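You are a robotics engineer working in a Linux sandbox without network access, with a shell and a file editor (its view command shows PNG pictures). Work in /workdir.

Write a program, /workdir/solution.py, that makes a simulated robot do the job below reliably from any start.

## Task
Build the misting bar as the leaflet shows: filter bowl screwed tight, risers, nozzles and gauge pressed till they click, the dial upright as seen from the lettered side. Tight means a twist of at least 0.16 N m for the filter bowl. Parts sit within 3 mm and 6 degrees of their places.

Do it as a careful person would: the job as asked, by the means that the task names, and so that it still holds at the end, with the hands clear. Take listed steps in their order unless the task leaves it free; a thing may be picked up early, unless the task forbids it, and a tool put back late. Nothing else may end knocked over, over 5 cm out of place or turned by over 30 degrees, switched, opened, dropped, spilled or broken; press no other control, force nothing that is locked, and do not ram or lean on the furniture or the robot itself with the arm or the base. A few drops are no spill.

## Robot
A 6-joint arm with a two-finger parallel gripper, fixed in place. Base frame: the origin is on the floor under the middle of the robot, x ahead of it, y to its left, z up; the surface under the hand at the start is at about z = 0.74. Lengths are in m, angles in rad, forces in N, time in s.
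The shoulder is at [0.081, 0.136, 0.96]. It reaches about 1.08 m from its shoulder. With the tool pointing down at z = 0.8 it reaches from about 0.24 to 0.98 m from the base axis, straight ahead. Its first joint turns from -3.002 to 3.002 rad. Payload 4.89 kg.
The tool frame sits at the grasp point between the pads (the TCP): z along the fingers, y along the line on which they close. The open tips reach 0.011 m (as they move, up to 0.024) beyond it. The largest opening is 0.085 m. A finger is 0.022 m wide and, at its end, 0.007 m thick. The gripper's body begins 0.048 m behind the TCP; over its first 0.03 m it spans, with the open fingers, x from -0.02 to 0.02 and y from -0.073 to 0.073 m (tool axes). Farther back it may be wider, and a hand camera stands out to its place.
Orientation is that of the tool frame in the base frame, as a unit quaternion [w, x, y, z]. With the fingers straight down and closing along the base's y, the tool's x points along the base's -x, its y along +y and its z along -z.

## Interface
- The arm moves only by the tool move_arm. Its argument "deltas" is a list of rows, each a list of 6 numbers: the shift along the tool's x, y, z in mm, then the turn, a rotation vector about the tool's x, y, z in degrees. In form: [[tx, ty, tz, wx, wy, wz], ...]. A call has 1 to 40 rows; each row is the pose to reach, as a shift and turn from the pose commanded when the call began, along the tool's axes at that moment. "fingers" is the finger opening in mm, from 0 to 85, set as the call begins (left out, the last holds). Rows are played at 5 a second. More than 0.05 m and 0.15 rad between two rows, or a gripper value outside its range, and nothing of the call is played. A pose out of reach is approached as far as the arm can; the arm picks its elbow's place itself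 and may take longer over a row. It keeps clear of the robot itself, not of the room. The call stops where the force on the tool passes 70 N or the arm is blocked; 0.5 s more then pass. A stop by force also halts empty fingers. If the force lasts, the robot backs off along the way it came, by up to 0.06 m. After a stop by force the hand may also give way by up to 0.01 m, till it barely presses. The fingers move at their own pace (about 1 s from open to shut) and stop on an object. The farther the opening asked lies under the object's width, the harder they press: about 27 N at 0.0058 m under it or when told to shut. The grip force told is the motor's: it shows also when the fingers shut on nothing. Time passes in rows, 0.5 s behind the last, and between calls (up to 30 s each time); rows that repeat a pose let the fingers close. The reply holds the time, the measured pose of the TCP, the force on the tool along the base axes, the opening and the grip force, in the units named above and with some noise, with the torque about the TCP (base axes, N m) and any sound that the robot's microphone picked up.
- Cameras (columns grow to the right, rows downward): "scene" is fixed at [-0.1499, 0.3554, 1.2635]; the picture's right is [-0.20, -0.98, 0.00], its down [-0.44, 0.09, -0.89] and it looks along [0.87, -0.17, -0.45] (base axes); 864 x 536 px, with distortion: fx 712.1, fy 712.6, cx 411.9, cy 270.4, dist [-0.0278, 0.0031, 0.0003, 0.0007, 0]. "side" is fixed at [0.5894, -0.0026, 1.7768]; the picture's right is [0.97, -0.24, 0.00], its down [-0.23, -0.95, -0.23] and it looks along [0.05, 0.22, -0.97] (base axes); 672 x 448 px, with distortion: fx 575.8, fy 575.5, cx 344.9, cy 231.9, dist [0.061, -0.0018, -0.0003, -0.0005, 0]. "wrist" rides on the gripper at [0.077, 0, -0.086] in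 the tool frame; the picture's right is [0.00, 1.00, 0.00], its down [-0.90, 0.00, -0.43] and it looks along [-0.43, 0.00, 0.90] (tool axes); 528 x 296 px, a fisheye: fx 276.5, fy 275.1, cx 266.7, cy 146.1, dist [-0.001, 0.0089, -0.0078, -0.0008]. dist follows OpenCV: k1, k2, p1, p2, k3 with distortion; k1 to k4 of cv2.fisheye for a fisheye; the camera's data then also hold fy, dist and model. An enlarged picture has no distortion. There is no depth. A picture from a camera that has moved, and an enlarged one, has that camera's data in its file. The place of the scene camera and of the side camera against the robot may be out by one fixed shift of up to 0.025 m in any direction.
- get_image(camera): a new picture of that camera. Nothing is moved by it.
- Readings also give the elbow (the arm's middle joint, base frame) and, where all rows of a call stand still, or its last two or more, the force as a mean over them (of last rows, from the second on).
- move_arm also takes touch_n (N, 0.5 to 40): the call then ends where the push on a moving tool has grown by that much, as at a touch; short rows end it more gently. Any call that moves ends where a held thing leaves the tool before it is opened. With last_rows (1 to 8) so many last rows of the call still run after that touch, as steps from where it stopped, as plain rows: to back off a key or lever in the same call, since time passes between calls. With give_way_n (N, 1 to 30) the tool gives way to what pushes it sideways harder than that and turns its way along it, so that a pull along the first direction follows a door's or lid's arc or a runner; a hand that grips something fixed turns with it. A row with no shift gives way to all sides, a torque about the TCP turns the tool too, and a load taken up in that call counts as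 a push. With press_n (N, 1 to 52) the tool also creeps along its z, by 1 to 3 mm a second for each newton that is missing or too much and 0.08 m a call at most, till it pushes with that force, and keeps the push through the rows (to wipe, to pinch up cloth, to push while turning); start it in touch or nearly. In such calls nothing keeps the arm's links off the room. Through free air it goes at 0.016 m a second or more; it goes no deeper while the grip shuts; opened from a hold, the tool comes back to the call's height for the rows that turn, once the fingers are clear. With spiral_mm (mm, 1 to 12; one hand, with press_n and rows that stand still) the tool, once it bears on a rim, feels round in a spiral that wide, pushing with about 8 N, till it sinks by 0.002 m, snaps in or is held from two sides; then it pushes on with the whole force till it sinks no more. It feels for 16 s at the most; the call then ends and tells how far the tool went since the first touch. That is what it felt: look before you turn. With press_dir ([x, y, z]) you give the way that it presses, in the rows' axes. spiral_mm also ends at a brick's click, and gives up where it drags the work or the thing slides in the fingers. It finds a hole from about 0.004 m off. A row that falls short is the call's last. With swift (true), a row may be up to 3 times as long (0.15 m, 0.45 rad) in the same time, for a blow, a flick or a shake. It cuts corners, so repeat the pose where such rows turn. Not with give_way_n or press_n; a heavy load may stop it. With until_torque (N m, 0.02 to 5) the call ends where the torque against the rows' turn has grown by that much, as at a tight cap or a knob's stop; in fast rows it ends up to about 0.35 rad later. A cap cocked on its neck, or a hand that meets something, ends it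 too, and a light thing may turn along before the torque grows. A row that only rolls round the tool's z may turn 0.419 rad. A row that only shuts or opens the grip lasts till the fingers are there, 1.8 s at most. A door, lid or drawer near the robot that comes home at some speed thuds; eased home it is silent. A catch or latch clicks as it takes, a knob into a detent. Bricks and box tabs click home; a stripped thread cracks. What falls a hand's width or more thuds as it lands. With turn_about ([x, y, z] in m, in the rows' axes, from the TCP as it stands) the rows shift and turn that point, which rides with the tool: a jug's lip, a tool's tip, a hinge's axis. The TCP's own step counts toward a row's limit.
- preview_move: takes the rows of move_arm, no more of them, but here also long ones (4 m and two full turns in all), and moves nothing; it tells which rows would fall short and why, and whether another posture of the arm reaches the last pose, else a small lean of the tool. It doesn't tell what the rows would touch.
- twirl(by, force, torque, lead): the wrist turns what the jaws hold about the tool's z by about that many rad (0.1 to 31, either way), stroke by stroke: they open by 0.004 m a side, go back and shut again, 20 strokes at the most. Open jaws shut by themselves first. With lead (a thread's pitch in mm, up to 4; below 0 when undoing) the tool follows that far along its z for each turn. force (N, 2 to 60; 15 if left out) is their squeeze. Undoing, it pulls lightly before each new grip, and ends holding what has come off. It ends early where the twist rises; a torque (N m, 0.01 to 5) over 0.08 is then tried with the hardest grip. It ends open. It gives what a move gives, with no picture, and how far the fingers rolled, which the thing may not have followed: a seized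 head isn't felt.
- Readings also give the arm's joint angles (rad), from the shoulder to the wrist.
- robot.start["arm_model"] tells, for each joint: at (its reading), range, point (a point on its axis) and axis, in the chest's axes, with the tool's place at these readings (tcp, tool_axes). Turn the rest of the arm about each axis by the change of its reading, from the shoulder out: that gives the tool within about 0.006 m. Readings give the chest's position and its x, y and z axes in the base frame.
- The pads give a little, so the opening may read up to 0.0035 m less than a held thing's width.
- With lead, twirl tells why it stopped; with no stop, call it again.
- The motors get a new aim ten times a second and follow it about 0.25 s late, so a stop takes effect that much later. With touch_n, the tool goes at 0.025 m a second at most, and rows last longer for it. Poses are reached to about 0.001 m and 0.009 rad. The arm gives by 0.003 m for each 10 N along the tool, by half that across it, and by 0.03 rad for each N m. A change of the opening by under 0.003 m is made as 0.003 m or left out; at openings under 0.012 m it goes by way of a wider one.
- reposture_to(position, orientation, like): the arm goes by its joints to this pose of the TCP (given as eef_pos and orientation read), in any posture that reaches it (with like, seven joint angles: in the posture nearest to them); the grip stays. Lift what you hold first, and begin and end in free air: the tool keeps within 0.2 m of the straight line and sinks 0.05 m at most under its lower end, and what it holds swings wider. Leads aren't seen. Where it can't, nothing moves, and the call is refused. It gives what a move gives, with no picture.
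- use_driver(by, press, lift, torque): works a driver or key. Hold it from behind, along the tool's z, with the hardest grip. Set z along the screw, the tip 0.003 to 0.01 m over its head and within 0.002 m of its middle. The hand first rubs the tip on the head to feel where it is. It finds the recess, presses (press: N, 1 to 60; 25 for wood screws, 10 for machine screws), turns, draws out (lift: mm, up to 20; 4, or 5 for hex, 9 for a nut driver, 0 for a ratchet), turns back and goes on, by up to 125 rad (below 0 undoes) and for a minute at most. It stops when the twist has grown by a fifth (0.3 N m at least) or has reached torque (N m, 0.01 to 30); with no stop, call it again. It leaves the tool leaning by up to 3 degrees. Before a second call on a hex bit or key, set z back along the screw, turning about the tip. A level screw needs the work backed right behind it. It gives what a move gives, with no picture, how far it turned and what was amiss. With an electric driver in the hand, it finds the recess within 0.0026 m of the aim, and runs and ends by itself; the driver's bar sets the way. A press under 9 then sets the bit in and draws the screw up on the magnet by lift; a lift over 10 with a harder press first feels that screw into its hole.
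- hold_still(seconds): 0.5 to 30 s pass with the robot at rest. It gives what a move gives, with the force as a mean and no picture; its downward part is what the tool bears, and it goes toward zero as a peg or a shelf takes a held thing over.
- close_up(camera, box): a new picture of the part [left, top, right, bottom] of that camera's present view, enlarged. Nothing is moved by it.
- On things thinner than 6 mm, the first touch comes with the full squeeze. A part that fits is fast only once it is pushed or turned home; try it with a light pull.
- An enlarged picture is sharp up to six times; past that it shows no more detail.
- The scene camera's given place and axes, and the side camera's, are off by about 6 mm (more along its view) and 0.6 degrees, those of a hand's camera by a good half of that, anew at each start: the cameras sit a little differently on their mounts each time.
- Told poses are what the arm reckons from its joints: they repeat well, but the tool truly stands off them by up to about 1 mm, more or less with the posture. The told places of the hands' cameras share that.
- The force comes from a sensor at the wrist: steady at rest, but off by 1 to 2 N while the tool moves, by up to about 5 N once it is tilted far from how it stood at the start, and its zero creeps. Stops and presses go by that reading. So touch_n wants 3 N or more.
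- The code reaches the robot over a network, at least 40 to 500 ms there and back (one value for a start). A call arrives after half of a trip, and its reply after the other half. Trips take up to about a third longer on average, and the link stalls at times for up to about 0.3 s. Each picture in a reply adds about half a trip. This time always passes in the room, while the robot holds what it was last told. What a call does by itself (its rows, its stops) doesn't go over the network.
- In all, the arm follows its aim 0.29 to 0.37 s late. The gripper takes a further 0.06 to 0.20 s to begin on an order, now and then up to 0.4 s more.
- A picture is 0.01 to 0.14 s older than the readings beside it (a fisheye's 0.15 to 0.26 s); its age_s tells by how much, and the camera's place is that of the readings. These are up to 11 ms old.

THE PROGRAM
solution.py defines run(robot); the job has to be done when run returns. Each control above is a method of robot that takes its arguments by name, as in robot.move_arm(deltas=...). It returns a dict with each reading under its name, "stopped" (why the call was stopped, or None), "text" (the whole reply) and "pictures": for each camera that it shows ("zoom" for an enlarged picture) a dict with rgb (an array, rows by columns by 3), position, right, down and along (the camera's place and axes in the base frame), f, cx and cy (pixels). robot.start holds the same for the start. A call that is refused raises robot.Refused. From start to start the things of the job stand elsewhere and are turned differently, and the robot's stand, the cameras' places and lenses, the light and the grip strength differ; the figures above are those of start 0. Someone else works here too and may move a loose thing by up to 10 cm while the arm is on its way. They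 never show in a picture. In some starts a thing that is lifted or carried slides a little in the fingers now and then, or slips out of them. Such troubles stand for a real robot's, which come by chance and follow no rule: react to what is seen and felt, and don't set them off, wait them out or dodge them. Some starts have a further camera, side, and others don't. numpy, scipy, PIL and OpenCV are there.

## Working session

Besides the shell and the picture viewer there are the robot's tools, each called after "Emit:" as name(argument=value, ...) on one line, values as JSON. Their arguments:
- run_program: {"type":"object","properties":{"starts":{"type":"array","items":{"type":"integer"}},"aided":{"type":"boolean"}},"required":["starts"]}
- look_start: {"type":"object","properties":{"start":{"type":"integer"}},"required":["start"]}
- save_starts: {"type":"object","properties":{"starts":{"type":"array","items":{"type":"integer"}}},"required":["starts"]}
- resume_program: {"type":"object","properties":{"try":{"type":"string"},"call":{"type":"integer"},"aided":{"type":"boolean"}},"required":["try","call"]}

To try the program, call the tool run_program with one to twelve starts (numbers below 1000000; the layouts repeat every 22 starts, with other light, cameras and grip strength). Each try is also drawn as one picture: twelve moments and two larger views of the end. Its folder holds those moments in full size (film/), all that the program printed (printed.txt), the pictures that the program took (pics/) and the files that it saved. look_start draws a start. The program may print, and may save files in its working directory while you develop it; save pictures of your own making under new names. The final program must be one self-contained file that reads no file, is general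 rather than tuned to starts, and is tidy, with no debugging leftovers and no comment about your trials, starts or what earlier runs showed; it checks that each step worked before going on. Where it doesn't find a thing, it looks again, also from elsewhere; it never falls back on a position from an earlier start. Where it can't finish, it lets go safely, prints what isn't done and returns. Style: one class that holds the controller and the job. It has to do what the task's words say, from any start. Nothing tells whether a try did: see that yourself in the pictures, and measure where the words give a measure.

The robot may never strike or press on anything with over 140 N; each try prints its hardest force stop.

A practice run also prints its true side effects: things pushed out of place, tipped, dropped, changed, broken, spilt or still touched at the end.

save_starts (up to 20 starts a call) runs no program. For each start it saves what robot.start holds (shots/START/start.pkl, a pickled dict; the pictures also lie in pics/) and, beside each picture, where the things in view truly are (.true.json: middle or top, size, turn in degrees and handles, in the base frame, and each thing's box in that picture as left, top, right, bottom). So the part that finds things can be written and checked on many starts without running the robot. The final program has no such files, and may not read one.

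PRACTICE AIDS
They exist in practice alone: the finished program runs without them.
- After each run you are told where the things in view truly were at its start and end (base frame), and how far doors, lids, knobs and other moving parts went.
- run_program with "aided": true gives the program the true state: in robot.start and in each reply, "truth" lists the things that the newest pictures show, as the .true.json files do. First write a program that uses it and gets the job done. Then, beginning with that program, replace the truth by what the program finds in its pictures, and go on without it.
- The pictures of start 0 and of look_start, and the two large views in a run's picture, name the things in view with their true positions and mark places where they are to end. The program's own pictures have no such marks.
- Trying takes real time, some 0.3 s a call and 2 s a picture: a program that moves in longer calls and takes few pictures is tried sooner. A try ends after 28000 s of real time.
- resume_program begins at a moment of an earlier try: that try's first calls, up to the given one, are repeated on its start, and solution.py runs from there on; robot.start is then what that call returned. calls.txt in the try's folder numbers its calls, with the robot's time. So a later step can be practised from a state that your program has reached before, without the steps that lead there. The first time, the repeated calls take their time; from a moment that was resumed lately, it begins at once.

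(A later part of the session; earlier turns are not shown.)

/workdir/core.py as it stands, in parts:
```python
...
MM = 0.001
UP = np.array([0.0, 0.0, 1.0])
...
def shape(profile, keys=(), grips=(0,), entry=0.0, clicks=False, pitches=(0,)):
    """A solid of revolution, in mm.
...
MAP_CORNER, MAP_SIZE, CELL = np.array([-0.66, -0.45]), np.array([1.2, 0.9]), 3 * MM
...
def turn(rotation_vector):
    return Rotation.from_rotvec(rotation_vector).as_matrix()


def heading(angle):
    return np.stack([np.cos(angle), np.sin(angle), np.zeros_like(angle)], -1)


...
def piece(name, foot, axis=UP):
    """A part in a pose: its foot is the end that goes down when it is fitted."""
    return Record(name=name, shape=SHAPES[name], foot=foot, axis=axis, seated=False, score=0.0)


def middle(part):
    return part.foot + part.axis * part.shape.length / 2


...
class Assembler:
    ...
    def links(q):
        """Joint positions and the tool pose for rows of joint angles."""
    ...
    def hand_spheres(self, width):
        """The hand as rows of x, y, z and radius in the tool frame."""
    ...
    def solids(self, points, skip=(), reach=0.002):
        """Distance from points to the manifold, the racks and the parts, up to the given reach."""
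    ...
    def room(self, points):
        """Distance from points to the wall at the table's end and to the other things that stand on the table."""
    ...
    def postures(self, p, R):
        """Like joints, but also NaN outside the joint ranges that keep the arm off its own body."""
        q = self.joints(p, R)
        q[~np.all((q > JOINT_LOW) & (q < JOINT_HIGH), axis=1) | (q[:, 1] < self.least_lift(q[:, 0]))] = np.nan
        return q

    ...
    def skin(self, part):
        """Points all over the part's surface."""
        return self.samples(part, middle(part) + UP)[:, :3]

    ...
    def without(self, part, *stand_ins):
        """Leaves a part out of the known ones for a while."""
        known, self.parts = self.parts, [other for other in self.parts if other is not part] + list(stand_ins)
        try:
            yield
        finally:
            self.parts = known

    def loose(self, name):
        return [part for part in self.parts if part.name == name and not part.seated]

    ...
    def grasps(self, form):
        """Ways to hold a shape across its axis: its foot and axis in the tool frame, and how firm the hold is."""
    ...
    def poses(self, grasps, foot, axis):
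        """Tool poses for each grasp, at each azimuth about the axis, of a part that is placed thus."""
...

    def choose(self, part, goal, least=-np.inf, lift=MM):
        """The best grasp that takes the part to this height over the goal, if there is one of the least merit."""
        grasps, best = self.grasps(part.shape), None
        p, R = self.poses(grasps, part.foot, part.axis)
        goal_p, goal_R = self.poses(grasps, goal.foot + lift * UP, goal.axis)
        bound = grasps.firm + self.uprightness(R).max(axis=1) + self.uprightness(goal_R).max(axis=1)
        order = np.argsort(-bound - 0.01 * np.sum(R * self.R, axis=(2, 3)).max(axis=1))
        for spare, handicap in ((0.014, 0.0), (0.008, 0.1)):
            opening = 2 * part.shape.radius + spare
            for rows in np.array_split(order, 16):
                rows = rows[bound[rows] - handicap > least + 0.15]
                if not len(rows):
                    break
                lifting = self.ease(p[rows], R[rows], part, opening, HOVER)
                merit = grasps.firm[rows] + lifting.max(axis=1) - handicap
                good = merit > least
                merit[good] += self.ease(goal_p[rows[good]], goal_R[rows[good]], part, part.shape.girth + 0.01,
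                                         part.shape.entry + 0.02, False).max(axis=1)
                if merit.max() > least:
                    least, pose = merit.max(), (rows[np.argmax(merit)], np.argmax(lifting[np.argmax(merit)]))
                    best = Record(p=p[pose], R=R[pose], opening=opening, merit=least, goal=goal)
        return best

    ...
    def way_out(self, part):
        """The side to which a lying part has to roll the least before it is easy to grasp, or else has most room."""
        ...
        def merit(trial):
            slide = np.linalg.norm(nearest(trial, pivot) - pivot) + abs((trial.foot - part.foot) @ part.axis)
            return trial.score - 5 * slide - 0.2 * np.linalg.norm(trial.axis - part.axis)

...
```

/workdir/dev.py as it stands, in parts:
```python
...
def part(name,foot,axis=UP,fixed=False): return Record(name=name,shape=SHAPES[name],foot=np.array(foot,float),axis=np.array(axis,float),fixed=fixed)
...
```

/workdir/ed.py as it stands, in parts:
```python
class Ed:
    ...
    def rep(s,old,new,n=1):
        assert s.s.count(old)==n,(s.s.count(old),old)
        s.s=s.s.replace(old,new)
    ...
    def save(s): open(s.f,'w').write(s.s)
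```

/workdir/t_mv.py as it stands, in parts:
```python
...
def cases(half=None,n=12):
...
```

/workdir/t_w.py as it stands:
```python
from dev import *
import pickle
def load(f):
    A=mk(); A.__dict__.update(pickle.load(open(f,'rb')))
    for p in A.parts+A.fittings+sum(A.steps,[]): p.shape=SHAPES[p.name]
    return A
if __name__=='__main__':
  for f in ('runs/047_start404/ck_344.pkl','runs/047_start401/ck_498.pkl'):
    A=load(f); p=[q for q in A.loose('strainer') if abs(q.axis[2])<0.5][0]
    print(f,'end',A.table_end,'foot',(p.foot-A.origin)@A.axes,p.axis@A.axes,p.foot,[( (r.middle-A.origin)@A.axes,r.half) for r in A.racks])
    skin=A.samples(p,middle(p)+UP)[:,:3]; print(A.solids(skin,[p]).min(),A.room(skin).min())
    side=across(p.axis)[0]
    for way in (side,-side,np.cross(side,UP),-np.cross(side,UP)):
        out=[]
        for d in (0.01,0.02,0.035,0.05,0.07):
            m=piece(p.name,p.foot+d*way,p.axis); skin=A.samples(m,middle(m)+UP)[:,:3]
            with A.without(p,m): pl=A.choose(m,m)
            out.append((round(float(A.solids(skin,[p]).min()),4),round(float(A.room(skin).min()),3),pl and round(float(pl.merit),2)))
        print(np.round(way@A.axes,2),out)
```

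View /workdir/m.png

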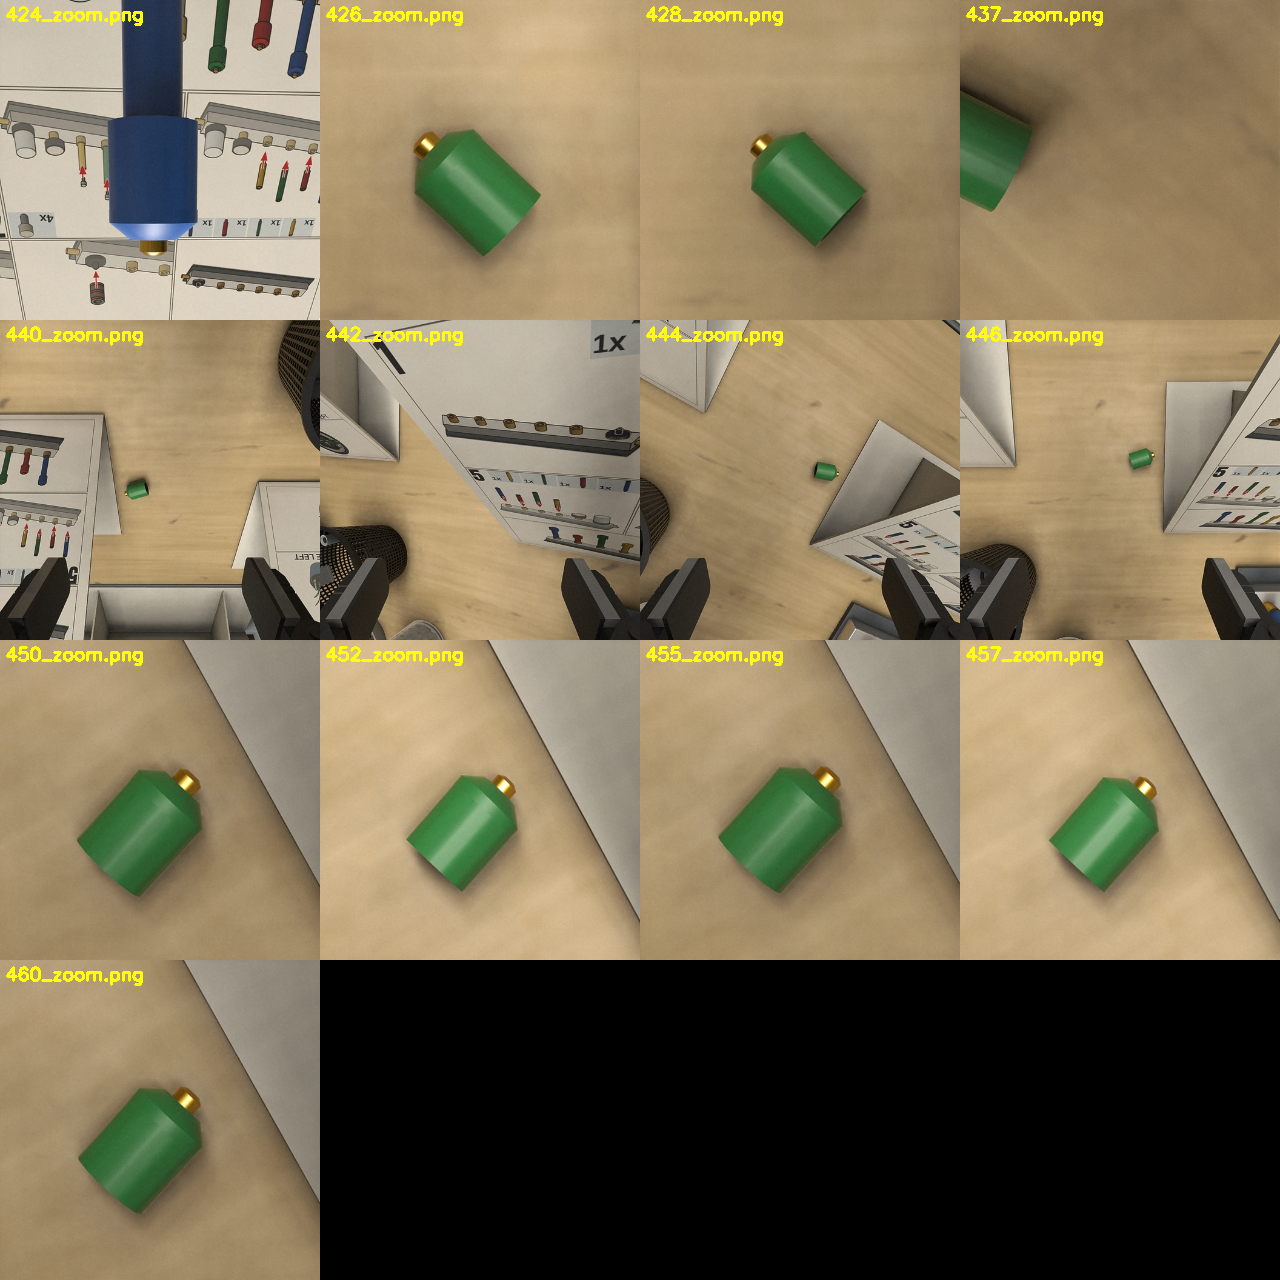

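Emit:
run_program(starts=[4024,4027], aided=true)

```text
start 4024: the program ran to its end; ended at 1133 s after 441 calls; force stops 0; side effects: none; picture: runs/065_start4024/film.png
truly, at the start (base frame, m): nozzle strainer middle [0.734, 0.722, 0.752], turned 121.0 degrees; nozzle strainer middle [0.54, 0.53, 0.752], turned -58.0 degrees; nozzle strainer middle [0.35, 0.547, 0.752], turned 127.0 degrees; nozzle strainer middle [0.396, 0.545, 0.752], turned -128.0 degrees; filter cartridge middle [0.756, 0.777, 0.763], turned 65.0 degrees; blue riser middle [0.308, 0.6, 0.799], turned 0.0 degrees; blue mist nozzle middle [0.184, 0.737, 0.751], turned 80.0 degrees; red riser middle [0.204, 0.6, 0.784], turned 0.0 degrees; red mist nozzle middle [0.258, 0.742, 0.751], turned -79.0 degrees; green riser middle [0.256, 0.6, 0.807], turned 0.0 degrees; green mist nozzle middle [0.139, 0.91, 0.751], turned 137.0 degrees; yellow riser middle [0.36, 0.6, 0.792], turned 0.0 degrees; yellow mist nozzle middle [0.156, 0.634, 0.751], turned 81.0 degrees; pressure gauge middle [0.491, 0.525, 0.761], turned 81.0 degrees; filter bowl middle [0.622, 0.536, 0.762], turned -42.0 degrees; pot riser middle [-0.076, 0.585, 0.75], turned 0.0 degrees
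truly, at the end (base frame, m): nozzle strainer middle [0.384, 0.73, 0.844], turned 136.0 degrees; nozzle strainer middle [0.494, 0.73, 0.859], turned -45.0 degrees; nozzle strainer middle [0.329, 0.73, 0.874], turned 156.0 degrees; nozzle strainer middle [0.439, 0.73, 0.889], turned -127.0 degrees; filter cartridge middle [0.616, 0.73, 0.809], turned 66.0 degrees; blue riser middle [0.329, 0.73, 0.828], turned 0.0 degrees; blue mist nozzle middle [0.329, 0.731, 0.882], turned -104.0 degrees; red riser middle [0.384, 0.73, 0.813], turned -16.0 degrees; red mist nozzle middle [0.384, 0.729, 0.851], turned -131.0 degrees; green riser middle [0.439, 0.73, 0.835], turned 1.0 degrees; green mist nozzle middle [0.439, 0.729, 0.896], turned 97.0 degrees; yellow riser middle [0.494, 0.73, 0.82], turned 0.0 degrees; yellow mist nozzle middle [0.494, 0.73, 0.866], turned -39.0 degrees; pressure gauge middle [0.552, 0.73, 0.799], turned -1.0 degrees; filter bowl middle [0.616, 0.729, 0.809], turned -102.0 degrees; misting manifold middle [0.481, 0.73, 0.77], turned 0.0 degrees
green nozzle: the way is blocked
The misting bar is built.
calls 441 pics 96 clock 1133 real 1040 cpu 94

start 4027: the program ran to its end; ended at 1152 s after 598 calls; force stops 0; side effects: none; picture: runs/065_start4027/film.png
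truly, at the start (base frame, m): nozzle strainer middle [0.325, 0.75, 0.752], turned 90.0 degrees; nozzle strainer middle [0.394, 0.751, 0.752], turned 36.0 degrees; nozzle strainer middle [0.444, 0.676, 0.759], turned -45.0 degrees; nozzle strainer middle [0.611, 0.616, 0.752], turned -27.0 degrees; filter cartridge middle [0.661, 0.757, 0.763], turned -107.0 degrees; blue riser middle [0.258, 0.7, 0.799], turned 0.0 degrees; blue mist nozzle middle [0.032, 0.853, 0.751], turned -95.0 degrees; red riser middle [0.154, 0.7, 0.784], turned 0.0 degrees; red mist nozzle middle [0.196, 0.882, 0.751], turned 3.0 degrees; green riser middle [0.206, 0.7, 0.807], turned 0.0 degrees; green mist nozzle middle [0.101, 0.819, 0.751], turned -38.0 degrees; yellow riser middle [0.31, 0.7, 0.792], turned 0.0 degrees; yellow mist nozzle middle [0.173, 0.831, 0.751], turned 88.0 degrees; pressure gauge middle [0.353, 0.638, 0.761], turned 167.0 degrees; filter bowl middle [0.683, 0.833, 0.762], turned 13.0 degrees
truly, at the end (base frame, m): nozzle strainer middle [0.389, 0.83, 0.889], turned 120.0 degrees; nozzle strainer middle [0.279, 0.83, 0.874], turned 51.0 degrees; nozzle strainer middle [0.334, 0.831, 0.844], turned -35.0 degrees; nozzle strainer middle [0.444, 0.83, 0.859], turned -12.0 degrees; filter cartridge middle [0.566, 0.83, 0.809], turned -91.0 degrees; blue riser middle [0.279, 0.83, 0.828], turned 0.0 degrees; blue mist nozzle middle [0.279, 0.83, 0.881], turned 84.0 degrees; red riser middle [0.334, 0.83, 0.813], turned -16.0 degrees; red mist nozzle middle [0.334, 0.83, 0.851], turned -82.0 degrees; green riser middle [0.389, 0.83, 0.835], turned 0.0 degrees; green mist nozzle middle [0.389, 0.83, 0.897], turned -128.0 degrees; yellow riser middle [0.444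, 0.83, 0.82], turned 0.0 degrees; yellow mist nozzle middle [0.444, 0.83, 0.866], turned -114.0 degrees; pressure gauge middle [0.502, 0.83, 0.799], turned 0.0 degrees; filter bowl middle [0.566, 0.83, 0.809], turned -126.0 degrees; misting manifold middle [0.431, 0.83, 0.77], turned 0.0 degrees
The misting bar is built.
calls 598 pics 108 clock 1152 real 1123 cpu 133
```

```bash
cd /workdir && n=$(grep -n "INSTALL green nozzle" runs/065_start4024/log.txt | head -1 | cut -d: -f1); sed -n "$((n-1)),\$p" runs/065_start4024/log.txt | cut -c1-200; grep -n "INSTALL\|DONE" runs/065_start4027/log.txt | grep DONE
```

```text
CHECKPOINT 365
INSTALL green nozzle foot[-42.6  -0.2 141. ] ax[0. 0. 1.] sc0.00
  > locate
  > pick
   plan None 1.8s
      #366 t894 n31 {'fingers': 85.0} [-341.6  136.3  168.7] F [-1.5  0.1  0.4] Tz -0.06 w 84.9  
      #368 t897 n3 {'fingers': 85.0} [-296.6  136.5  187.4] F [-1.5 -0.2  0.8] Tz -0.08 w 84.9  
   study green nozzle foot[-330.2  169.9   11.2] ax[-0.73  0.69 -0.  ] sc0.92 err[ 0.7 -0.  -0.2] 0d
   plan None 2.0s
  > clear_around
  > roll_free
      #370 t903 n1 {'fingers': 0.0} [-296.8  136.5  187.4] F [-1.7  0.   0.8] Tz -0.09 w 0.0  
      #371 t907 n10 {'fingers': 0.0} [-342.5  184.6   77.8] F [-1.6  0.1  1. ] Tz -0.07 w 0.0  
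      #372 t911 n18 {'touch_n': 4.0} [-341.8  184.9   45.3] F [-1.2  0.6  3.5] Tz -0.07 w 0.0  
      #373 t914 n5 {'press_n': 5.0} [-350.4  175.6   45.9] F [-0.1  0.   5.6] Tz -0.05 w 0.0  
      #374 t916 n7  [-351.1  174.5   73.3] F [-0.8  0.2  0.2] Tz -0.05 w 0.0  
   plan None 2.0s
   CRAMPED 23.6 [-0.3 23.6] 0 85
      #375 t921 n8  [-345.3  132.2  172.5] F [-1.5  0.3  0.2] Tz -0.06 w 0.0  
      #376 t924 n1 {'fingers': 85.0} [-345.3  132.1  172.3] F [-1.7  0.4  0.1] Tz -0.07 w 84.9  
      #378 t926 n3 {'fingers': 85.0} [-300.4  131.8  192.6] F [-1.3 -0.3  0.4] Tz -0.06 w 84.9  
   study green nozzle foot[-332.8  166.4   11.2] ax[-0.73  0.69  0.  ] sc0.91 err[ 0.2 -0.5 -0.2] 95d
   plan None 2.0s
  > clear_around
  > roll_free
      #380 t933 n1 {'fingers': 0.0} [-300.5  131.9  192.6] F [-1.5 -0.2  0.2] Tz -0.06 w 0.0  
      #381 t942 n38 {'fingers': 0.0} [-347.1  180.    78.2] F [-1.2 -0.4  0.7] Tz -0.05 w 0.0  
      #382 t946 n18 {'touch_n': 4.0} [-347.2  180.3   46.2] F [-1.2  0.1  1.5] Tz -0.05 w 0.0 STOP 18: touch 
      #383 t948 n3 {'press_n': 5.0} [-351.2  175.6   46.5] F [-1.3  0.6  4.5] Tz -0.06 w 0.0  
      #384 t951 n7  [-351.8  174.9   74. ] F [-1.2  0.   0.1] Tz -0.08 w 0.0  
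   plan None 2.1s
   CRAMPED 23.6 [-0.3 23.6] 0 85
      #385 t962 n40  [-346.6  130.5  380.6] F [-1.4 -0.2  0.6] Tz -0.07 w 0.0  
      #386 t965 n6  [-346.4  130.1  172.4] F [-1.2  0.2  0.5] Tz -0.05 w 0.0  
      #387 t967 n1 {'fingers': 85.0} [-346.5  130.2  172.6] F [-1.1  0.1  0.6] Tz -0.05 w 84.9  
      #389 t970 n3 {'fingers': 85.0} [-301.2  130.1  192.5] F [-1.4 -0.4  0.4] Tz -0.06 w 84.9  
   study green nozzle foot[-332.7  166.3   11.2] ax[-0.72  0.69  0.  ] sc0.91 err[ 0.3  0.4 -0.2] 95d
   plan None 2.0s
  > clear_around
  > roll_free
      #391 t977 n1 {'fingers': 0.0} [-301.3  130.1  192.5] F [-1.5 -0.3  0.4] Tz -0.07 w 0.0  
      #392 t986 n38 {'fingers': 0.0} [-346.6  179.    77.7] F [-1.1 -0.3  0.5] Tz -0.05 w 0.0  
      #393 t991 n18 {'touch_n': 4.0} [-346.8  179.2   46.1] F [-1.4 -0.2  1.5] Tz -0.07 w 0.0 STOP 18: touch 
      #394 t993 n3 {'press_n': 5.0} [-351.5  175.2   46.3] F [-1.1  0.8  4.4] Tz -0.05 w 0.0  
      #395 t995 n7  [-351.5  174.    73.7] F [-1.5 -0.2  0.2] Tz -0.07 w 0.0  
   plan None 2.0s
   CRAMPED 23.6 [ 1.2 23.6] 0 85
      #396 t1006 n40  [-346.1  129.8  380.7] F [-1.6 -0.4  1. ] Tz -0.06 w 0.0  
      #397 t1009 n6  [-346.5  130.   172.1] F [-1.1 -0.4  0.4] Tz -0.06 w 0.0  
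      #398 t1012 n1 {'fingers': 85.0} [-346.4  130.   172.2] F [-1.3 -0.3  0.4] Tz -0.07 w 84.9  
      #400 t1014 n3 {'fingers': 85.0} [-301.1  130.   192. ] F [-1.7 -0.1  0.4] Tz -0.09 w 84.9  
   study green nozzle foot[-332.6  166.2   11.2] ax[-0.72  0.69  0.  ] sc0.91 err[ 0.4  0.4 -0.2] 96d
   plan None 2.2s
  > clear_around
  > roll_free
      #402 t1021 n1 {'fingers': 0.0} [-301.2  130.   191.9] F [-2.  -0.1  0.2] Tz -0.1 w 0.0  
      #403 t1025 n13 {'fingers': 0.0} [-342.2  183.6   77.7] F [-1.3 -0.9  0.6] Tz -0.06 w 0.0  
      #404 t1030 n18 {'touch_n': 4.0} [-342.4  183.7   44.1] F [-1.4  0.1  1.5] Tz -0.06 w 0.0  
      #405 t1032 n7 {'press_n': 5.0} [-354.8  170.3   45.9] F [-2.   0.3  4.9] Tz -0.08 w 0.0  
      #406 t1035 n7  [-355.6  169.2   73.6] F [-1.6 -0.3  0.5] Tz -0.08 w 0.0  
   plan merit 0.32 phi -90 tilt 0 open 36 VIA green nozzle foot[-248.4  -24.3   10.8] ax[-0.24 -0.97  0.  ] sc0.00 0.3s
   CRAMPED 8.3 [-4.   8.3] 0 85
  ! pick the way is blocked
  > back_off
      #407 t1039 n10  [-355.4  169.1  213.3] F [-1.4 -0.5  0.3] Tz -0.07 w 0.0  
  > locate
  > pick
   plan merit 0.02 phi -90 tilt 0 open 36 VIA green nozzle foot[-248.4  -24.3   10.8] ax[-0.24 -0.97  0.  ] sc0.00 0.3s
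      #408 t1046 n32 {'fingers': 85.0} [-352.8  173.3  107.9] F [-1.1  0.2 -0.1] Tz 0.0 w 84.9  
   CRAMPED -10.0 [  8.3 -10. ] 85 85
   study green nozzle foot[-340.6  158.1   11.2] ax[-0.73  0.68  0.  ] sc0.91 err[ 0.2  0.  -0.2] 90d
   plan merit 0.18 phi -90 tilt 0 open 36 VIA green nozzle foot[-248.4  -24.3   10.8] ax[-0.24 -0.97  0.  ] sc0.00 0.3s
  > clasp
      #410 t1050 n2 {'fingers': 35.6} [-352.4  169.    88.4] F [-1.2  0.6  0.1] Tz -0.01 w 36.3  
      #411 t1054 n12 {'touch_n': 6.0} [-352.5  169.5   28. ] F [-1.5  0.1  0.1] Tz 0.0 w 36.3  
      #412 t1056 n1 {'fingers': 0.0} [-352.5  169.5   28.2] F [-1.6  0.5  0.2] Tz 0.01 w 21.1  
      #413 t1059 n10 {'touch_n': 8.0} [-352.6  169.8   63.6] F [-1.4  0.7 -0.7] Tz -0.01 w 21.1  
  > lay_down
  > bring
      #414 t1069 n40  [-247.1  -40.7   52. ] F [-1.5  0.4  0.2] Tz 0.01 w 21.1  
      #415 t1070 n1  [-247.3  -40.8   52.1] F [-1.5  0.4  0. ] Tz 0.01 w 21.1  
   grip green nozzle foot[-247.7  -23.7   35.7] ax[-0.23 -0.97 -0.  ] sc0.91 was err[0.1 0.5 0.3] 90d moved [0. 0. 0.] phi -90.0 err[0.1 0.5 0.3] 90d | still 0.88 best 0.88 err[ 0.9  0.6 -1. ] 90d
      #417 t1075 n14 {'touch_n': 3.0} [-248.   -41.5   27.4] F [-1.6  0.6  0.8] Tz 0.01 w 21.1 STOP 14: touch 
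  > release
      #418 t1077 n1 {'fingers': 31.6} [-248.1  -41.6   28.2] F [-2.4  0.2  2.3] Tz 0.0 w 31.9  
      #419 t1079 n4  [-247.8  -41.3   87.5] F [-1.8 -0.4 -0.1] Tz -0.03 w 31.9  
  > locate
  > pick
   plan merit 0.15 phi 60 tilt 30 open 36  0.1s
      #420 t1087 n31 {'fingers': 85.0} [-252.9  -45.8   88.5] F [-2.1 -0.6  0.9] Tz -0.16 w 85.3  
      #422 t1089 n3 {'fingers': 85.0} [-209.1  -56.3  108.8] F [-2.3 -0.5  0.6] Tz -0.19 w 85.3  
   study green nozzle foot[-245.1  -24.    11.2] ax[-0.24 -0.97  0.  ] sc0.92 err[-0.5  1.2 -0.2] 89d
   plan merit 0.20 phi 60 tilt 30 open 36  0.0s
  > clasp
      #424 t1093 n3 {'fingers': 35.6} [-249.8  -45.6   88.1] F [-1.7 -0.7  0.6] Tz -0.13 w 35.3  
      #425 t1096 n12 {'touch_n': 6.0} [-250.4  -45.5   28.9] F [-2.1 -0.9  0.9] Tz -0.14 w 35.3  
      #426 t1098 n1 {'fingers': 0.0} [-250.5  -45.6   28.8] F [-2.2 -0.8  0.9] Tz -0.16 w 21.1  
      #427 t1102 n10 {'touch_n': 8.0} [-250.1  -45.5   63.6] F [-2.1 -0.7  0.1] Tz -0.18 w 21.1  
  > insert
  > bring
      #428 t1108 n28  [-57.9  -9.8 203.8] F [-1.7 -0.1 -0.1] Tz -0.12 w 21.1  
   grip green nozzle foot[-42.9  -0.7 181.5] ax[0. 0. 1.] sc0.92 was err[-0.7 -0.5 -0.8] 2d moved [0. 0. 0.] phi 60.2 err[-0.7 -0.5 -0.8] 2d | still 0.90 best 0.91 err[ 0.  -0.1 -0.7] 3d
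      #430 t1111 n3 {'touch_n': 7.0} [-57.4  -9.  191.3] F [-1.3 -0.1  0. ] Tz -0.12 w 21.1  
      #431 t1114 n10 {'touch_n': 5.0} [-58.2  -9.5 173. ] F [-1.4 -0.2 -0.1] Tz -0.12 w 21.1 STOP 9: touch 
      #432 t1116 n5 {'press_n': 7.0} [-58.   -9.7 170. ] F [-2.8 -2.7  5.5] Tz -0.1 w 21.1  
  > secure
      #433 t1119 n8 {'press_n': 22.0} [-58.2  -9.9 162. ] F [-2.9 -2.4 21.7] Tz -0.18 w 21.1  {'heard': 'snap'}
  > release
      #434 t1121 n1  [-58.8 -10.5 162.1] F [ 2.   3.1 10.9] Tz -0.12 w 21.1  
      #435 t1122 n1  [-58.5 -10.1 162.3] F [0.  1.2 8.1] Tz -0.13 w 21.1  
      #436 t1124 n1  [-58.7 -10.  162.4] F [2.  1.1 4.7] Tz -0.14 w 21.1  
      #437 t1126 n1 {'fingers': 31.6} [-58.4 -10.  162.5] F [-1.2 -0.2  0.3] Tz -0.12 w 31.6  
      #438 t1128 n4  [-59.2  -9.8 220.5] F [-1.4 -0.2 -0.6] Tz -0.13 w 31.6  
      #439 t1130 n1 {'fingers': 85.0} [-59.2  -9.7 220.7] F [-1.2  0.  -0.5] Tz -0.13 w 85.3  
DONE green nozzle 246s
      #441 t1133 n4  [-59.3  -9.9 280. ] F [-1.5 -0.5 -0.7] Tz -0.11 w 85.3  
58:DONE cartridge 61s
440:DONE bowl 372s
500:DONE gauge 71s
528:DONE red riser 33s
556:DONE yellow riser 32s
585:DONE blue riser 32s
614:DONE green riser 33s
640:DONE strainer 31s
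666:DONE strainer 30s
692:DONE strainer 28s
720:DONE strainer 33s
754:DONE red nozzle 49s
785:DONE yellow nozzle 41s
913:DONE blue nozzle 215s
944:DONE green nozzle 42s
```

```bash
cd /workdir && export OMP_NUM_THREADS=1 && cat dev.py | head -60; ls t_sv*.py; cat t_sv.py | head -40; cat > t_map.py <<'E'
from t_w import *
import sys
A=load(sys.argv[1]); print(A.origin,A.distances.shape,A.table_end,A.table_front)
ims=[]
for lv in (1,5,10,16,24,32):
    d=A.distances[lv]; im=np.dstack([(d>0)*255]*3).astype(np.uint8); im=cv2.resize(im,None,fx=3,fy=3,interpolation=0)
    for p in A.parts:
        c=(((middle(p)-A.origin)@A.axes)[:2]-MAP_CORNER)/(2*CELL)*3+1
        cv2.circle(im,tuple(int(v) for v in c),4,(0,0,255),-1)
    im=im[::-1].copy(); cv2.putText(im,f'{lv*6}mm',(5,20),0,0.7,(255,0,0),2); ims.append(im)
cv2.imwrite('m.png',np.vstack([np.hstack(ims[i:i+2]) for i in (0,2,4)]))
E
python3 t_map.py runs/065_start4024/ck_365.pkl
```

```text
from core import *
import data, json, time, copy
from mont import mont
def mk(start=None):
    import pickle
    start=start or pickle.load(open('/workdir/shots/3/start.pkl','rb'))
    return Assembler(Record(start=start))
def part(name,foot,axis=UP,fixed=False): return Record(name=name,shape=SHAPES[name],foot=np.array(foot,float),axis=np.array(axis,float),fixed=fixed)
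def pic(A,c,wood=None):
    P=A.develop(c,wood); P.rgb=c['rgb']
    if 'w' in c: A.width,A.p,A.R=c['w'],c['p'],c['R']; A.mask_hand(P)
    return P
def loadpng(path):
    c=json.load(open(path[:-4]+'.json')); c['rgb']=cv2.imread(path)[...,::-1].copy(); return c
def overlay(A,P,parts,scale=1,crop=None):
    im=cv2.resize((255*(P.rgb[...,::-1]/255.)**0.8).astype(np.uint8),None,fx=scale,fy=scale,interpolation=cv2.INTER_CUBIC)
    im[cv2.resize(np.isfinite(P.near).astype(np.uint8),im.shape[1::-1])>0,0]=140
    for p in parts:
        k=A.sketch([p],P)
        for u in (k.pixels if k else []): cv2.circle(im,tuple(np.rint(((u+0.5)*scale-0.5)*16).astype(int).tolist()),18,(255,0,255),-1,cv2.LINE_AA,4)
    if crop:
        p=parts[0]; u=(A.project(P,p.foot+p.axis*p.shape.length/2)[0]*scale)
        im=cv2.getRectSubPix(im,(crop,crop),(float(u[0]),float(u[1])))
    return im
def truth_part(t):
    n=t['name'].replace('mist ','').replace('nozzle strainer','strainer').replace('filter ','').replace('pressure ','')
    if n not in SHAPES: return None
    y,ti=np.radians([t['yaw'],t['tilt']]); a=np.sin(ti)*heading(y)+np.cos(ti)*UP
    return part(n,np.array(t['centre'])-a*SHAPES[n].length/2,a)
def manifold(A):
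    W=lambda *v: A.origin+A.axes@np.array(v)
    return [part('port',W(x,0,BAR_TOP),fixed=True) for x in PORTS]+[part('spigot',W(SPIGOT,0,BAR_TOP),fixed=True)]

def residuals(A,p,pics,reach=0.0012):
    """signed outward offsets (mm) of edges, per contour: list of (h,r,kind,mean dh, mean dr)"""
    out={}
    for P in pics:
        k=A.sketch([p],P)
        if not k: continue
        found,w=A.edges(P,k,0,reach); o=k.points-p.foot; h=o@p.axis; rad=o-h[:,None]*p.axis; r=np.linalg.norm(rad,axis=1)
        e=dot(found-k.pixels,k.normal)*k.scale
        jh=dot(A.project(P,k.points+1e-4*p.axis)[0]-k.pixels,k.normal)*k.scale/1e-4; jr=dot(A.project(P,k.points+1e-4*unit(rad))[0]-k.pixels,k.normal)*k.scale/1e-4
        for i in range(len(h)):
            if w[i]<0.5: continue
            d=np.hypot(p.shape.h-h[i],p.shape.r-r[i]); key=('rim',int(d.argmin())) if d.min()<1e-5 else ('side',int(np.searchsorted(p.shape.h,h[i])))
            out.setdefault(key,[]).append((jh[i],jr[i],e[i]*1e3))
    return out
def report(shape,outs):
    keys=sorted({k for o in outs for k in o})
    for k in keys:
        v=np.array([x for o in outs for x in o.get(k,[])]); w=np.ones(len(v))
        for _ in range(8):
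            x=np.linalg.solve(v[:,:2].T*w@v[:,:2]+0.3*np.eye(2),v[:,:2].T@(w*v[:,2])); w=1/(1+((v[:,2]-v[:,:2]@x)/0.25)**2)
        print('  ',k,round(shape.h[k[1]]*1e3,1),round(shape.r[k[1]]*1e3,1),'n',len(v),'dh,dr',np.round(x,2),'w',round(w.mean(),2))
def showclasses(P):
    im=np.full(P.classes.shape+(3,),(90,0,90),np.uint8)
    for bit,c in ((DIM,(0,70,110)),(WOOD,(120,170,200)),(GREY,(130,130,130)),(LIGHT,(255,255,255)),(DARK,(0,0,0)),(ORANGE,(0,128,255)),(RED,(0,0,255)),(GREEN,(0,200,0)),(BLUE,(255,0,0)),(YELLOW,(0,255,255))):
        im[P.classes&bit>0]=c
    return im
def scene(i):
t_sv.py
t_sv2.py
t_sv3.py
t_sv4.py
from dev import *
import sys,glob,pickle
def loadsv(run):
    f=glob.glob(f'runs/{run}/ov/*_survey.pkl')[0]
    A,pics,_,_,_=undump(f); d=pickle.load(open(f,'rb')); A.clutter=d['clutter']; A.distances=None
    return A,pics,d
if __name__=='__main__':
    A,P,d=loadsv(sys.argv[1]); name=sys.argv[2]
    for paint,h in SHAPES[name].keys:
        for pt in A.sightings(P,paint,SHAPES[name],h*MM):
            loc=(pt-A.origin)@A.axes*1e3
            ok=A.solids(pt)>0.001 and not A.on_map(A.clutter,pt)
            if not ok: print(paint,loc.round(),'skip',A.solids(pt),A.on_map(A.clutter,pt)); continue
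            p=A.recognise(name,pt,h*MM,P)
            print(paint,loc.round(),((p.foot-A.origin)@A.axes*1e3).round(),(p.axis@A.axes).round(2),round(p.score,2),round(A.credit(p),2))
[0.4812309  0.73026701 0.73959255] (50, 150, 200) 0.36 -0.267
```

View /workdir/m.png

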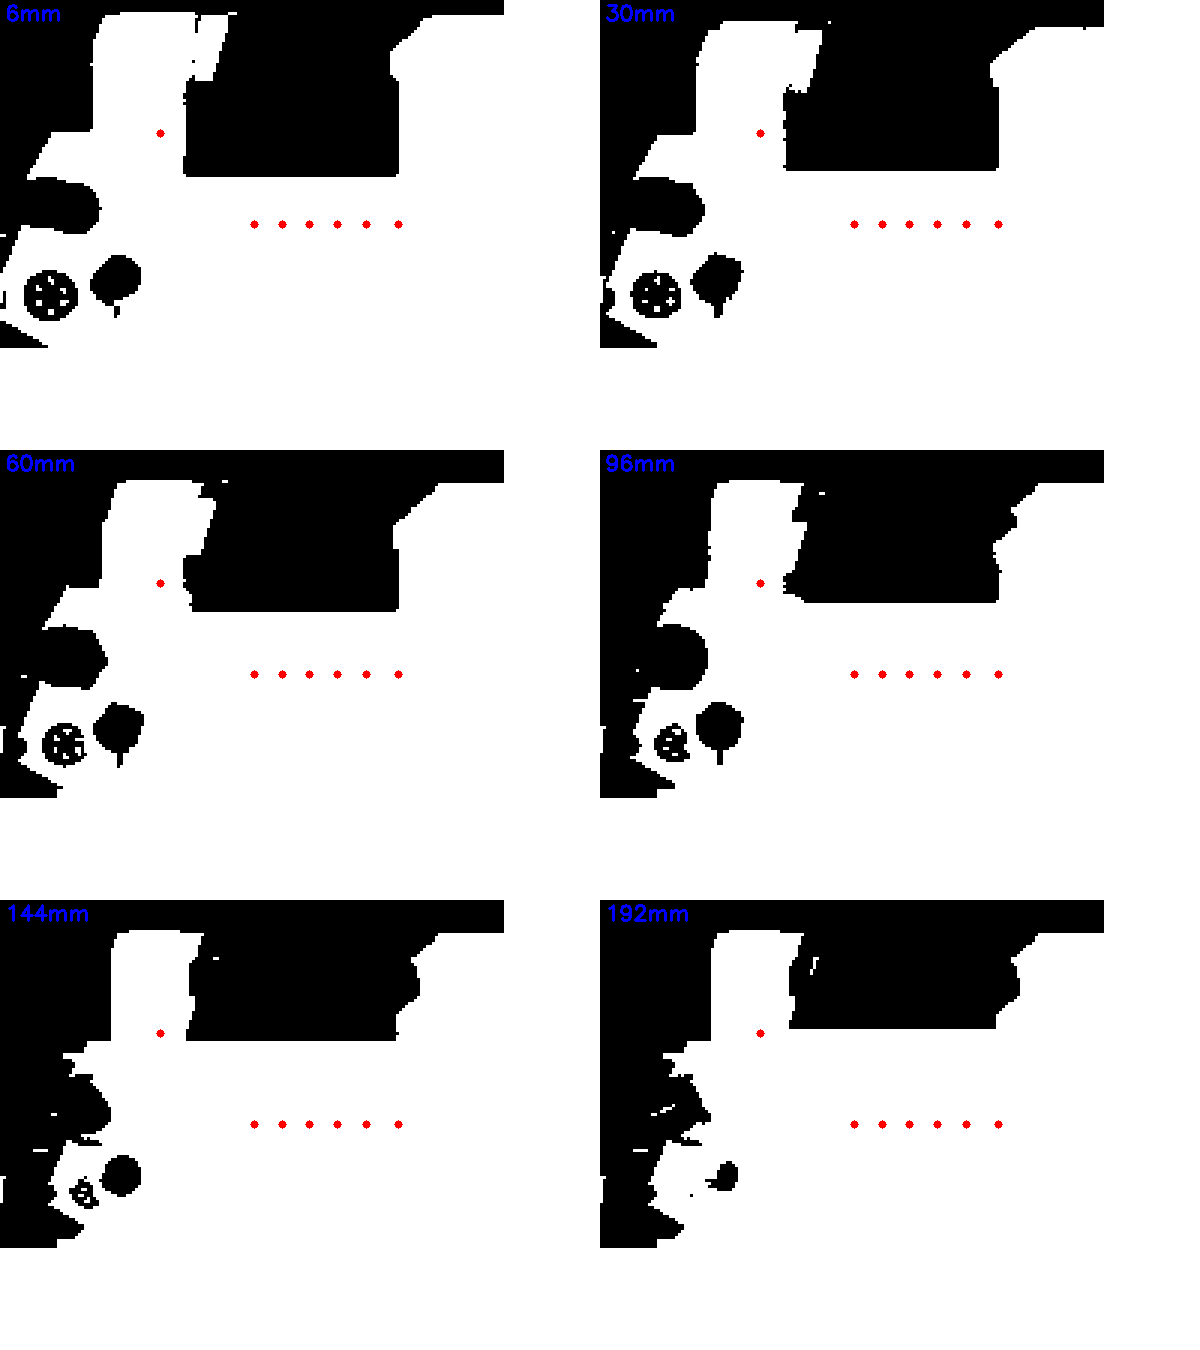

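```bash
cd /workdir && export OMP_NUM_THREADS=1 && cat t_mv.py | head -50; ls t_mv*; python3 - <<'E'
import json
for t in json.load(open([f for f in __import__('glob').glob('/workdir/shots/20/**/*.true.json',recursive=True)][0])):
    print({k:v for k,v in t.items() if k!='box'}) if 'leaf' in str(t.get('name','')) else None
E
cat > t_c.py <<'E'
from t_w import *
A=load('runs/065_start4024/ck_365.pkl'); p=A.loose('green nozzle')[0]
def gaps(q,width):
    arm=A.links(q); hand=A.hand_spheres(width)
    centres = [arm.elbow, arm.elbow + 0.14 * arm.left, (arm.elbow + arm.wrist0) / 2,
                   arm.wrist0 - 0.02 * arm.left, arm.wrist0 + 0.06 * arm.left, arm.wrist1 - 0.015 * arm.ahead,
                   arm.wrist2 - 0.015 * arm.R[:, :, 2], arm.wrist2 + 0.06 * arm.R[:, :, 2]]
    radii = np.r_[hand[:, 3], 0.085, 0.085, 0.06, 0.07, 0.06, 0.07, 0.07, 0.05]
    points = np.concatenate([arm.p[:, None] + hand[:, :3] @ arm.R.transpose(0, 2, 1), np.stack(centres, 1)], 1)
    g=A.room(points)-radii-0.004; t=(points[...,2]-TABLE_Z-radii).min(1)
    return g,t,np.vstack([hand,np.zeros((8,4))]),radii,points
for mid,yaw in (((0.139,0.91),137),((0.164,0.924),20),((0.164,0.924),35)):
    ax=heading(np.radians(yaw)); q=piece(p.name,np.r_[mid,0.7508]-ax*0.015,ax)
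    with A.without(p,q):
        G=A.grasps(q.shape); P,R=A.poses(G,q.foot,q.axis); P=P.reshape(-1,3);R=R.reshape(-1,3,3)
        ok=R[:,2,2]<-0.2; P,R=P[ok],R[ok]
        lo,hi=A.postures(P,R),A.postures(P+HOVER*UP,R); ok=np.isfinite(lo+hi).all(1); lo,hi,P,R=lo[ok],hi[ok],P[ok],R[ok]
        g,t,hand,radii,pts=gaps(lo,0.0296); g2=gaps(hi,0.0296)[0]; g=np.minimum(g,g2); m=np.where(t>0.0004,g.min(1),-1)
        print(mid,yaw,'choose',A.choose(q,q) is not None,'way',A.way_out(q))
        for k in np.argsort(-m)[:200:25]:
            j=g[k].argmin(); print('  gap',round(m[k]*1e3,1),'z',np.round(R[k][:,2],2),'x',np.round(R[k][:,0],2),'sphere',j-len(radii),np.round(hand[j]*1e3),np.round((pts[k,j]-A.origin)@A.axes*1e3))
E
python3 t_c.py
```

```text
from t_w import *
import glob,os,sys
def layouts():
    best={}
    for f in sorted(glob.glob('runs/0[3-5]*/ck_*.pkl')):
        d=os.path.dirname(f); s=int(d.split('start')[1]); n=int(f.split('ck_')[1][:-4])
        if n<45 and not d.startswith(('runs/058','runs/059')): best[s%22]=f
    return best
def cases(half=None,n=12):
    for L,f in sorted(layouts().items()):
        if half is not None and L%2!=half: continue
        A=load(f); A.views=[]; rng=np.random.default_rng(L)
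        for p in list(A.parts):
            if 'riser' in p.name: continue
            for k in range(n):
                mid=middle(p)+rng.uniform(0.04,0.1)*heading(rng.uniform(0,6.283)); ax=turn(rng.uniform(0,6.283)*UP)@p.axis
                if abs(ax[2])<0.5: ax=unit(ax*[1,1,0]); ax=np.cos(p.shape.pitches[0])*ax+np.sin(p.shape.pitches[0])*UP
                m=piece(p.name,mid-ax*p.shape.length/2,ax); m.foot[2]+=TABLE_Z-underside(m); sk=A.skin(m)
                if min(A.solids(sk,[p],0.02).min(),A.room(sk).min())<0.012 or ((sk-A.origin)@A.axes)[:,1].min()<A.table_front+0.01: continue
                yield L,A,p,m,np.hypot(*(middle(m)-SHOULDER)[:2])
if __name__=='__main__':
    tot={}
    for L,A,p,m,r in cases(int(sys.argv[1])):
        kind=p.name.split()[-1]; t=tot.setdefault(kind,[0,0,0]); t[0]+=1
        if r<0.97: continue
        t[1]+=1
        with A.without(p,m): pl=A.choose(m,m)
        if pl is None:
            t[2]+=1; out=unit((middle(m)-SHOULDER)*[1,1,0])
            print(L,kind,round(r,3),'axis out',round(m.axis@out,2),((middle(m)-A.origin)@A.axes).round(2),flush=True)
    print(tot)
t_mv.py
t_mv2.py
t_mv3.py
t_mv4.py
(0.139, 0.91) 137 choose False way [-0.68199836 -0.7313537   0.        ]
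  gap -4.1 z [-0. -0. -1.] x [ 0.73 -0.68  0.  ] sphere -15 [  0. -43. -53.  17.] [-310.  210.   88.]
  gap -6.2 z [-0. -0. -1.] x [ 0.73 -0.68  0.  ] sphere -11 [ 83.   0. -99.  26.] [-285.  127.  126.]
  gap -11.6 z [-0.02  0.36 -0.93] x [-0.75  0.61  0.25] sphere -48 [  0.  51. -78.  18.] [-304.  178.  117.]
  gap -18.0 z [-0.19  0.18 -0.97] x [ 0.71 -0.66 -0.26] sphere -15 [  0. -43. -53.  17.] [-302.  202.   83.]
  gap -24.0 z [-0.19  0.18 -0.97] x [-0.71  0.66  0.26] sphere -47 [  0.  43. -53.  17.] [-297.  197.   79.]
  gap -25.0 z [-0.52  0.48 -0.71] x [ 0.52 -0.48 -0.71] sphere -16 [  0. -51. -78.  18.] [-259.  172.   80.]
  gap -25.3 z [-0.52  0.48 -0.71] x [-0.52  0.48  0.71] sphere -13 [   0.    0. -105.   43.] [-282.  124.  101.]
  gap -29.0 z [ 0.18  0.19 -0.97] x [ 0.73 -0.68  0.  ] sphere -3 [0. 0. 0. 0.] [-411.   22.  238.]
(0.164, 0.924) 20 choose False way [-0.34202014  0.93969262 -0.        ]
  gap -16.0 z [ 0.24  0.09 -0.97] x [-0.91 -0.33 -0.26] sphere -9 [ -50.    0. -110.   27.] [-298.  201.  146.]
  gap -25.5 z [ 0.16  0.32 -0.93] x [-0.93 -0.27 -0.25] sphere -9 [ -50.    0. -110.   27.] [-294.  164.  147.]
  gap -33.0 z [ 0.24  0.09 -0.97] x [0.91 0.33 0.26] sphere -11 [ 83.   0. -99.  26.] [-269.  211.  147.]
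  gap -33.0 z [-0.09  0.24 -0.97] x [ 0.94  0.34 -0.  ] sphere -13 [   0.    0. -105.   43.] [-309.  162.  134.]
  gap -50.0 z [-0.33  0.15 -0.93] x [-0.88 -0.39  0.25] sphere -13 [   0.    0. -105.   43.] [-278.  175.  130.]
  gap -65.0 z [ 0.47  0.17 -0.87] x [-0.81 -0.3  -0.5 ] sphere -3 [0. 0. 0. 0.] [-453.   40.  207.]
  gap -77.0 z [ 0.47  0.17 -0.87] x [0.81 0.3  0.5 ] sphere -3 [0. 0. 0. 0.] [-460.   37.  207.]
  gap -77.0 z [ 0.66  0.24 -0.71] x [0.66 0.24 0.71] sphere -3 [0. 0. 0. 0.] [-503.   23.  154.]
(0.164, 0.924) 35 choose False way [-0.57357644  0.81915204 -0.        ]
  gap -14.4 z [ 0.21  0.15 -0.97] x [-0.79 -0.55 -0.26] sphere -3 [0. 0. 0. 0.] [-395.   45.  244.]
  gap -22.7 z [ 0.21  0.15 -0.97] x [-0.79 -0.55 -0.26] sphere -3 [0. 0. 0. 0.] [-404.   38.  244.]
  gap -33.0 z [ 0.07  0.35 -0.93] x [0.83 0.5  0.25] sphere -11 [ 83.   0. -99.  26.] [-255.  193.  146.]
  gap -34.0 z [-0.15  0.21 -0.97] x [-0.82 -0.57  0.  ] sphere -9 [ -50.    0. -110.   27.] [-265.  189.  139.]
  gap -44.0 z [-0.15  0.21 -0.97] x [-0.82 -0.57  0.  ] sphere -13 [   0.    0. -105.   43.] [-295.  171.  131.]
  gap -71.0 z [ 0.41  0.29 -0.87] x [0.71 0.5  0.5 ] sphere -3 [0. 0. 0. 0.] [-441.   14.  198.]
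  gap -77.0 z [ 0.58  0.41 -0.71] x [-0.58 -0.41 -0.71] sphere -3 [0. 0. 0. 0.] [-477.   -6.  133.]
  gap -77.0 z [ 0.41  0.29 -0.87] x [-0.71 -0.5  -0.5 ] sphere -3 [0. 0. 0. 0.] [-446.    9.  195.]Traceback (most recent call last):
  File "<stdin>", line 3, in <module>
AttributeError: 'str' object has no attribute 'get'
```

```bash
cd /workdir && export OMP_NUM_THREADS=1 && cat ed.py | head -20 && python3 - <<'E'
from ed import Ed
e=Ed()
e.rep('''    def choose(self, part, goal, least=-np.inf, lift=MM):
        """The best grasp that takes the part to this height over the goal, if there is one of the least merit."""
        grasps, best = self.grasps(part.shape), None
        p, R = self.poses(grasps, part.foot, part.axis)
''','''    def choose(self, part, goal, least=-np.inf, lift=MM, skew=0.0):
        """The best grasp that takes the part to this height over the goal, if there is one of the least merit.

        With skew, the hand is turned by that much about the vertical, and the closing fingers set the part straight.
        """
        grasps, best, axis = self.grasps(part.shape), None, turn(skew * UP) @ part.axis
        p, R = self.poses(grasps, part.foot + part.shape.grips[0] * (part.axis - axis), axis)
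''')
e.save()
E
cat > t_mv5.py <<'E'
from t_mv import *
tot={}
for L,A,p,m,r in cases(int(sys.argv[1]),8):
    kind=p.name.split()[-1]; t=tot.setdefault(kind,[0,0,0]); t[0]+=1
    keep=A.parts; A.parts=[q for q in keep if 'riser' in q.name]+[m]
    if A.choose(m,m) is None:
        t[1]+=1; sk=[A.choose(m,m,skew=s) is not None for s in (0.26,-0.26,0.5,-0.5)]; t[2]+=not any(sk)
        print(L,kind,'r',round(r,3),((middle(m)-A.origin)@A.axes).round(2),(m.axis@A.axes).round(2),'room',round(float(A.room(A.skin(m)).min()),3),'sol',round(float(A.solids(A.skin(m),[m],0.05).min()),3),'skew',np.array(sk).astype(int),flush=True)
    A.parts=keep
print(tot)
E
(python3 t_mv5.py 0 > o0.txt 2>&1 & python3 t_mv5.py 1 > o1.txt 2>&1; wait); cat o0.txt o1.txt
```

```text
class Ed:
    def __init__(s,f='/workdir/core.py'): s.f=f; s.s=open(f).read()
    def rep(s,old,new,n=1):
        assert s.s.count(old)==n,(s.s.count(old),old)
        s.s=s.s.replace(old,new)
    def block(s,start,end,new):
        a=s.s.index(start); b=s.s.index(end,a) if end else len(s.s); s.s=s.s[:a]+new+s.s[b:]
    def save(s): open(s.f,'w').write(s.s)
8 nozzle r 0.509 [-0.37 -0.01  0.01] [-0.7   0.72  0.  ] room 0.044 sol 0.05 skew [0 0 0 0]
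8 nozzle r 0.436 [-0.29 -0.09  0.01] [1.   0.01 0.  ] room 0.069 sol 0.013 skew [1 1 0 1]
10 nozzle r 0.822 [-0.44  0.09  0.01] [-0.51  0.86  0.  ] room 0.028 sol 0.05 skew [0 0 0 0]
10 nozzle r 0.825 [-0.45  0.09  0.01] [-0.12 -0.99  0.  ] room 0.022 sol 0.05 skew [0 0 0 0]
18 nozzle r 1.018 [-0.43  0.23  0.01] [-0.97 -0.24  0.  ] room 0.028 sol 0.05 skew [0 0 0 0]
18 nozzle r 1.003 [-0.38  0.22  0.01] [0.68 0.74 0.  ] room 0.024 sol 0.05 skew [0 0 0 0]
18 nozzle r 0.915 [-0.45  0.13  0.01] [-0.81 -0.59  0.  ] room 0.039 sol 0.05 skew [0 0 0 0]
18 nozzle r 0.935 [-0.46  0.15  0.01] [ 0.94 -0.35  0.  ] room 0.014 sol 0.05 skew [0 0 0 0]
18 nozzle r 0.892 [-0.44  0.11  0.01] [-0.44 -0.9   0.  ] room 0.031 sol 0.05 skew [0 0 0 0]
20 nozzle r 1.007 [-0.37  0.28  0.01] [ 0.28 -0.96  0.  ] room 0.057 sol 0.05 skew [0 0 0 0]
20 nozzle r 0.957 [-0.38  0.23  0.01] [-0.06  1.    0.  ] room 0.075 sol 0.05 skew [0 0 0 0]
20 nozzle r 0.92 [-0.39  0.19  0.01] [-0.99 -0.12  0.  ] room 0.062 sol 0.05 skew [0 0 0 0]
20 cartridge r 1.086 [0.29 0.09 0.02] [-0.   -0.01  1.  ] room 0.064 sol 0.05 skew [0 0 0 0]
{'nozzle': [116, 12, 11], 'cartridge': [38, 1, 1], 'bowl': [18, 0, 0], 'strainer': [133, 0, 0], 'gauge': [22, 0, 0]}
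1 nozzle r 0.946 [-0.44  0.11  0.01] [0.53 0.85 0.  ] room 0.039 sol 0.05 skew [0 0 0 0]
1 nozzle r 0.813 [-0.4  -0.02  0.01] [-0.16  0.99  0.  ] room 0.028 sol 0.05 skew [0 0 0 0]
1 bowl r 1.13 [0.32 0.07 0.02] [ 0.12 -0.99 -0.03] room 0.024 sol 0.05 skew [0 0 0 0]
5 bowl r 1.084 [0.29 0.09 0.02] [ 0.81 -0.58 -0.03] room 0.038 sol 0.05 skew [0 0 0 0]
13 nozzle r 0.967 [-0.19  0.31  0.01] [-0.49 -0.87  0.  ] room 0.027 sol 0.05 skew [0 0 0 0]
13 nozzle r 0.984 [-0.24  0.34  0.01] [-1.   -0.05  0.  ] room 0.047 sol 0.05 skew [0 0 0 0]
19 nozzle r 0.917 [-0.4   0.23  0.01] [0.16 0.99 0.  ] room 0.06 sol 0.05 skew [0 0 0 0]
19 nozzle r 0.832 [-0.42  0.15  0.01] [-0.04  1.    0.  ] room 0.051 sol 0.05 skew [0 0 0 0]
{'nozzle': [138, 6, 6], 'cartridge': [25, 0, 0], 'gauge': [23, 0, 0], 'bowl': [27, 2, 2], 'strainer': [124, 0, 0]}
```

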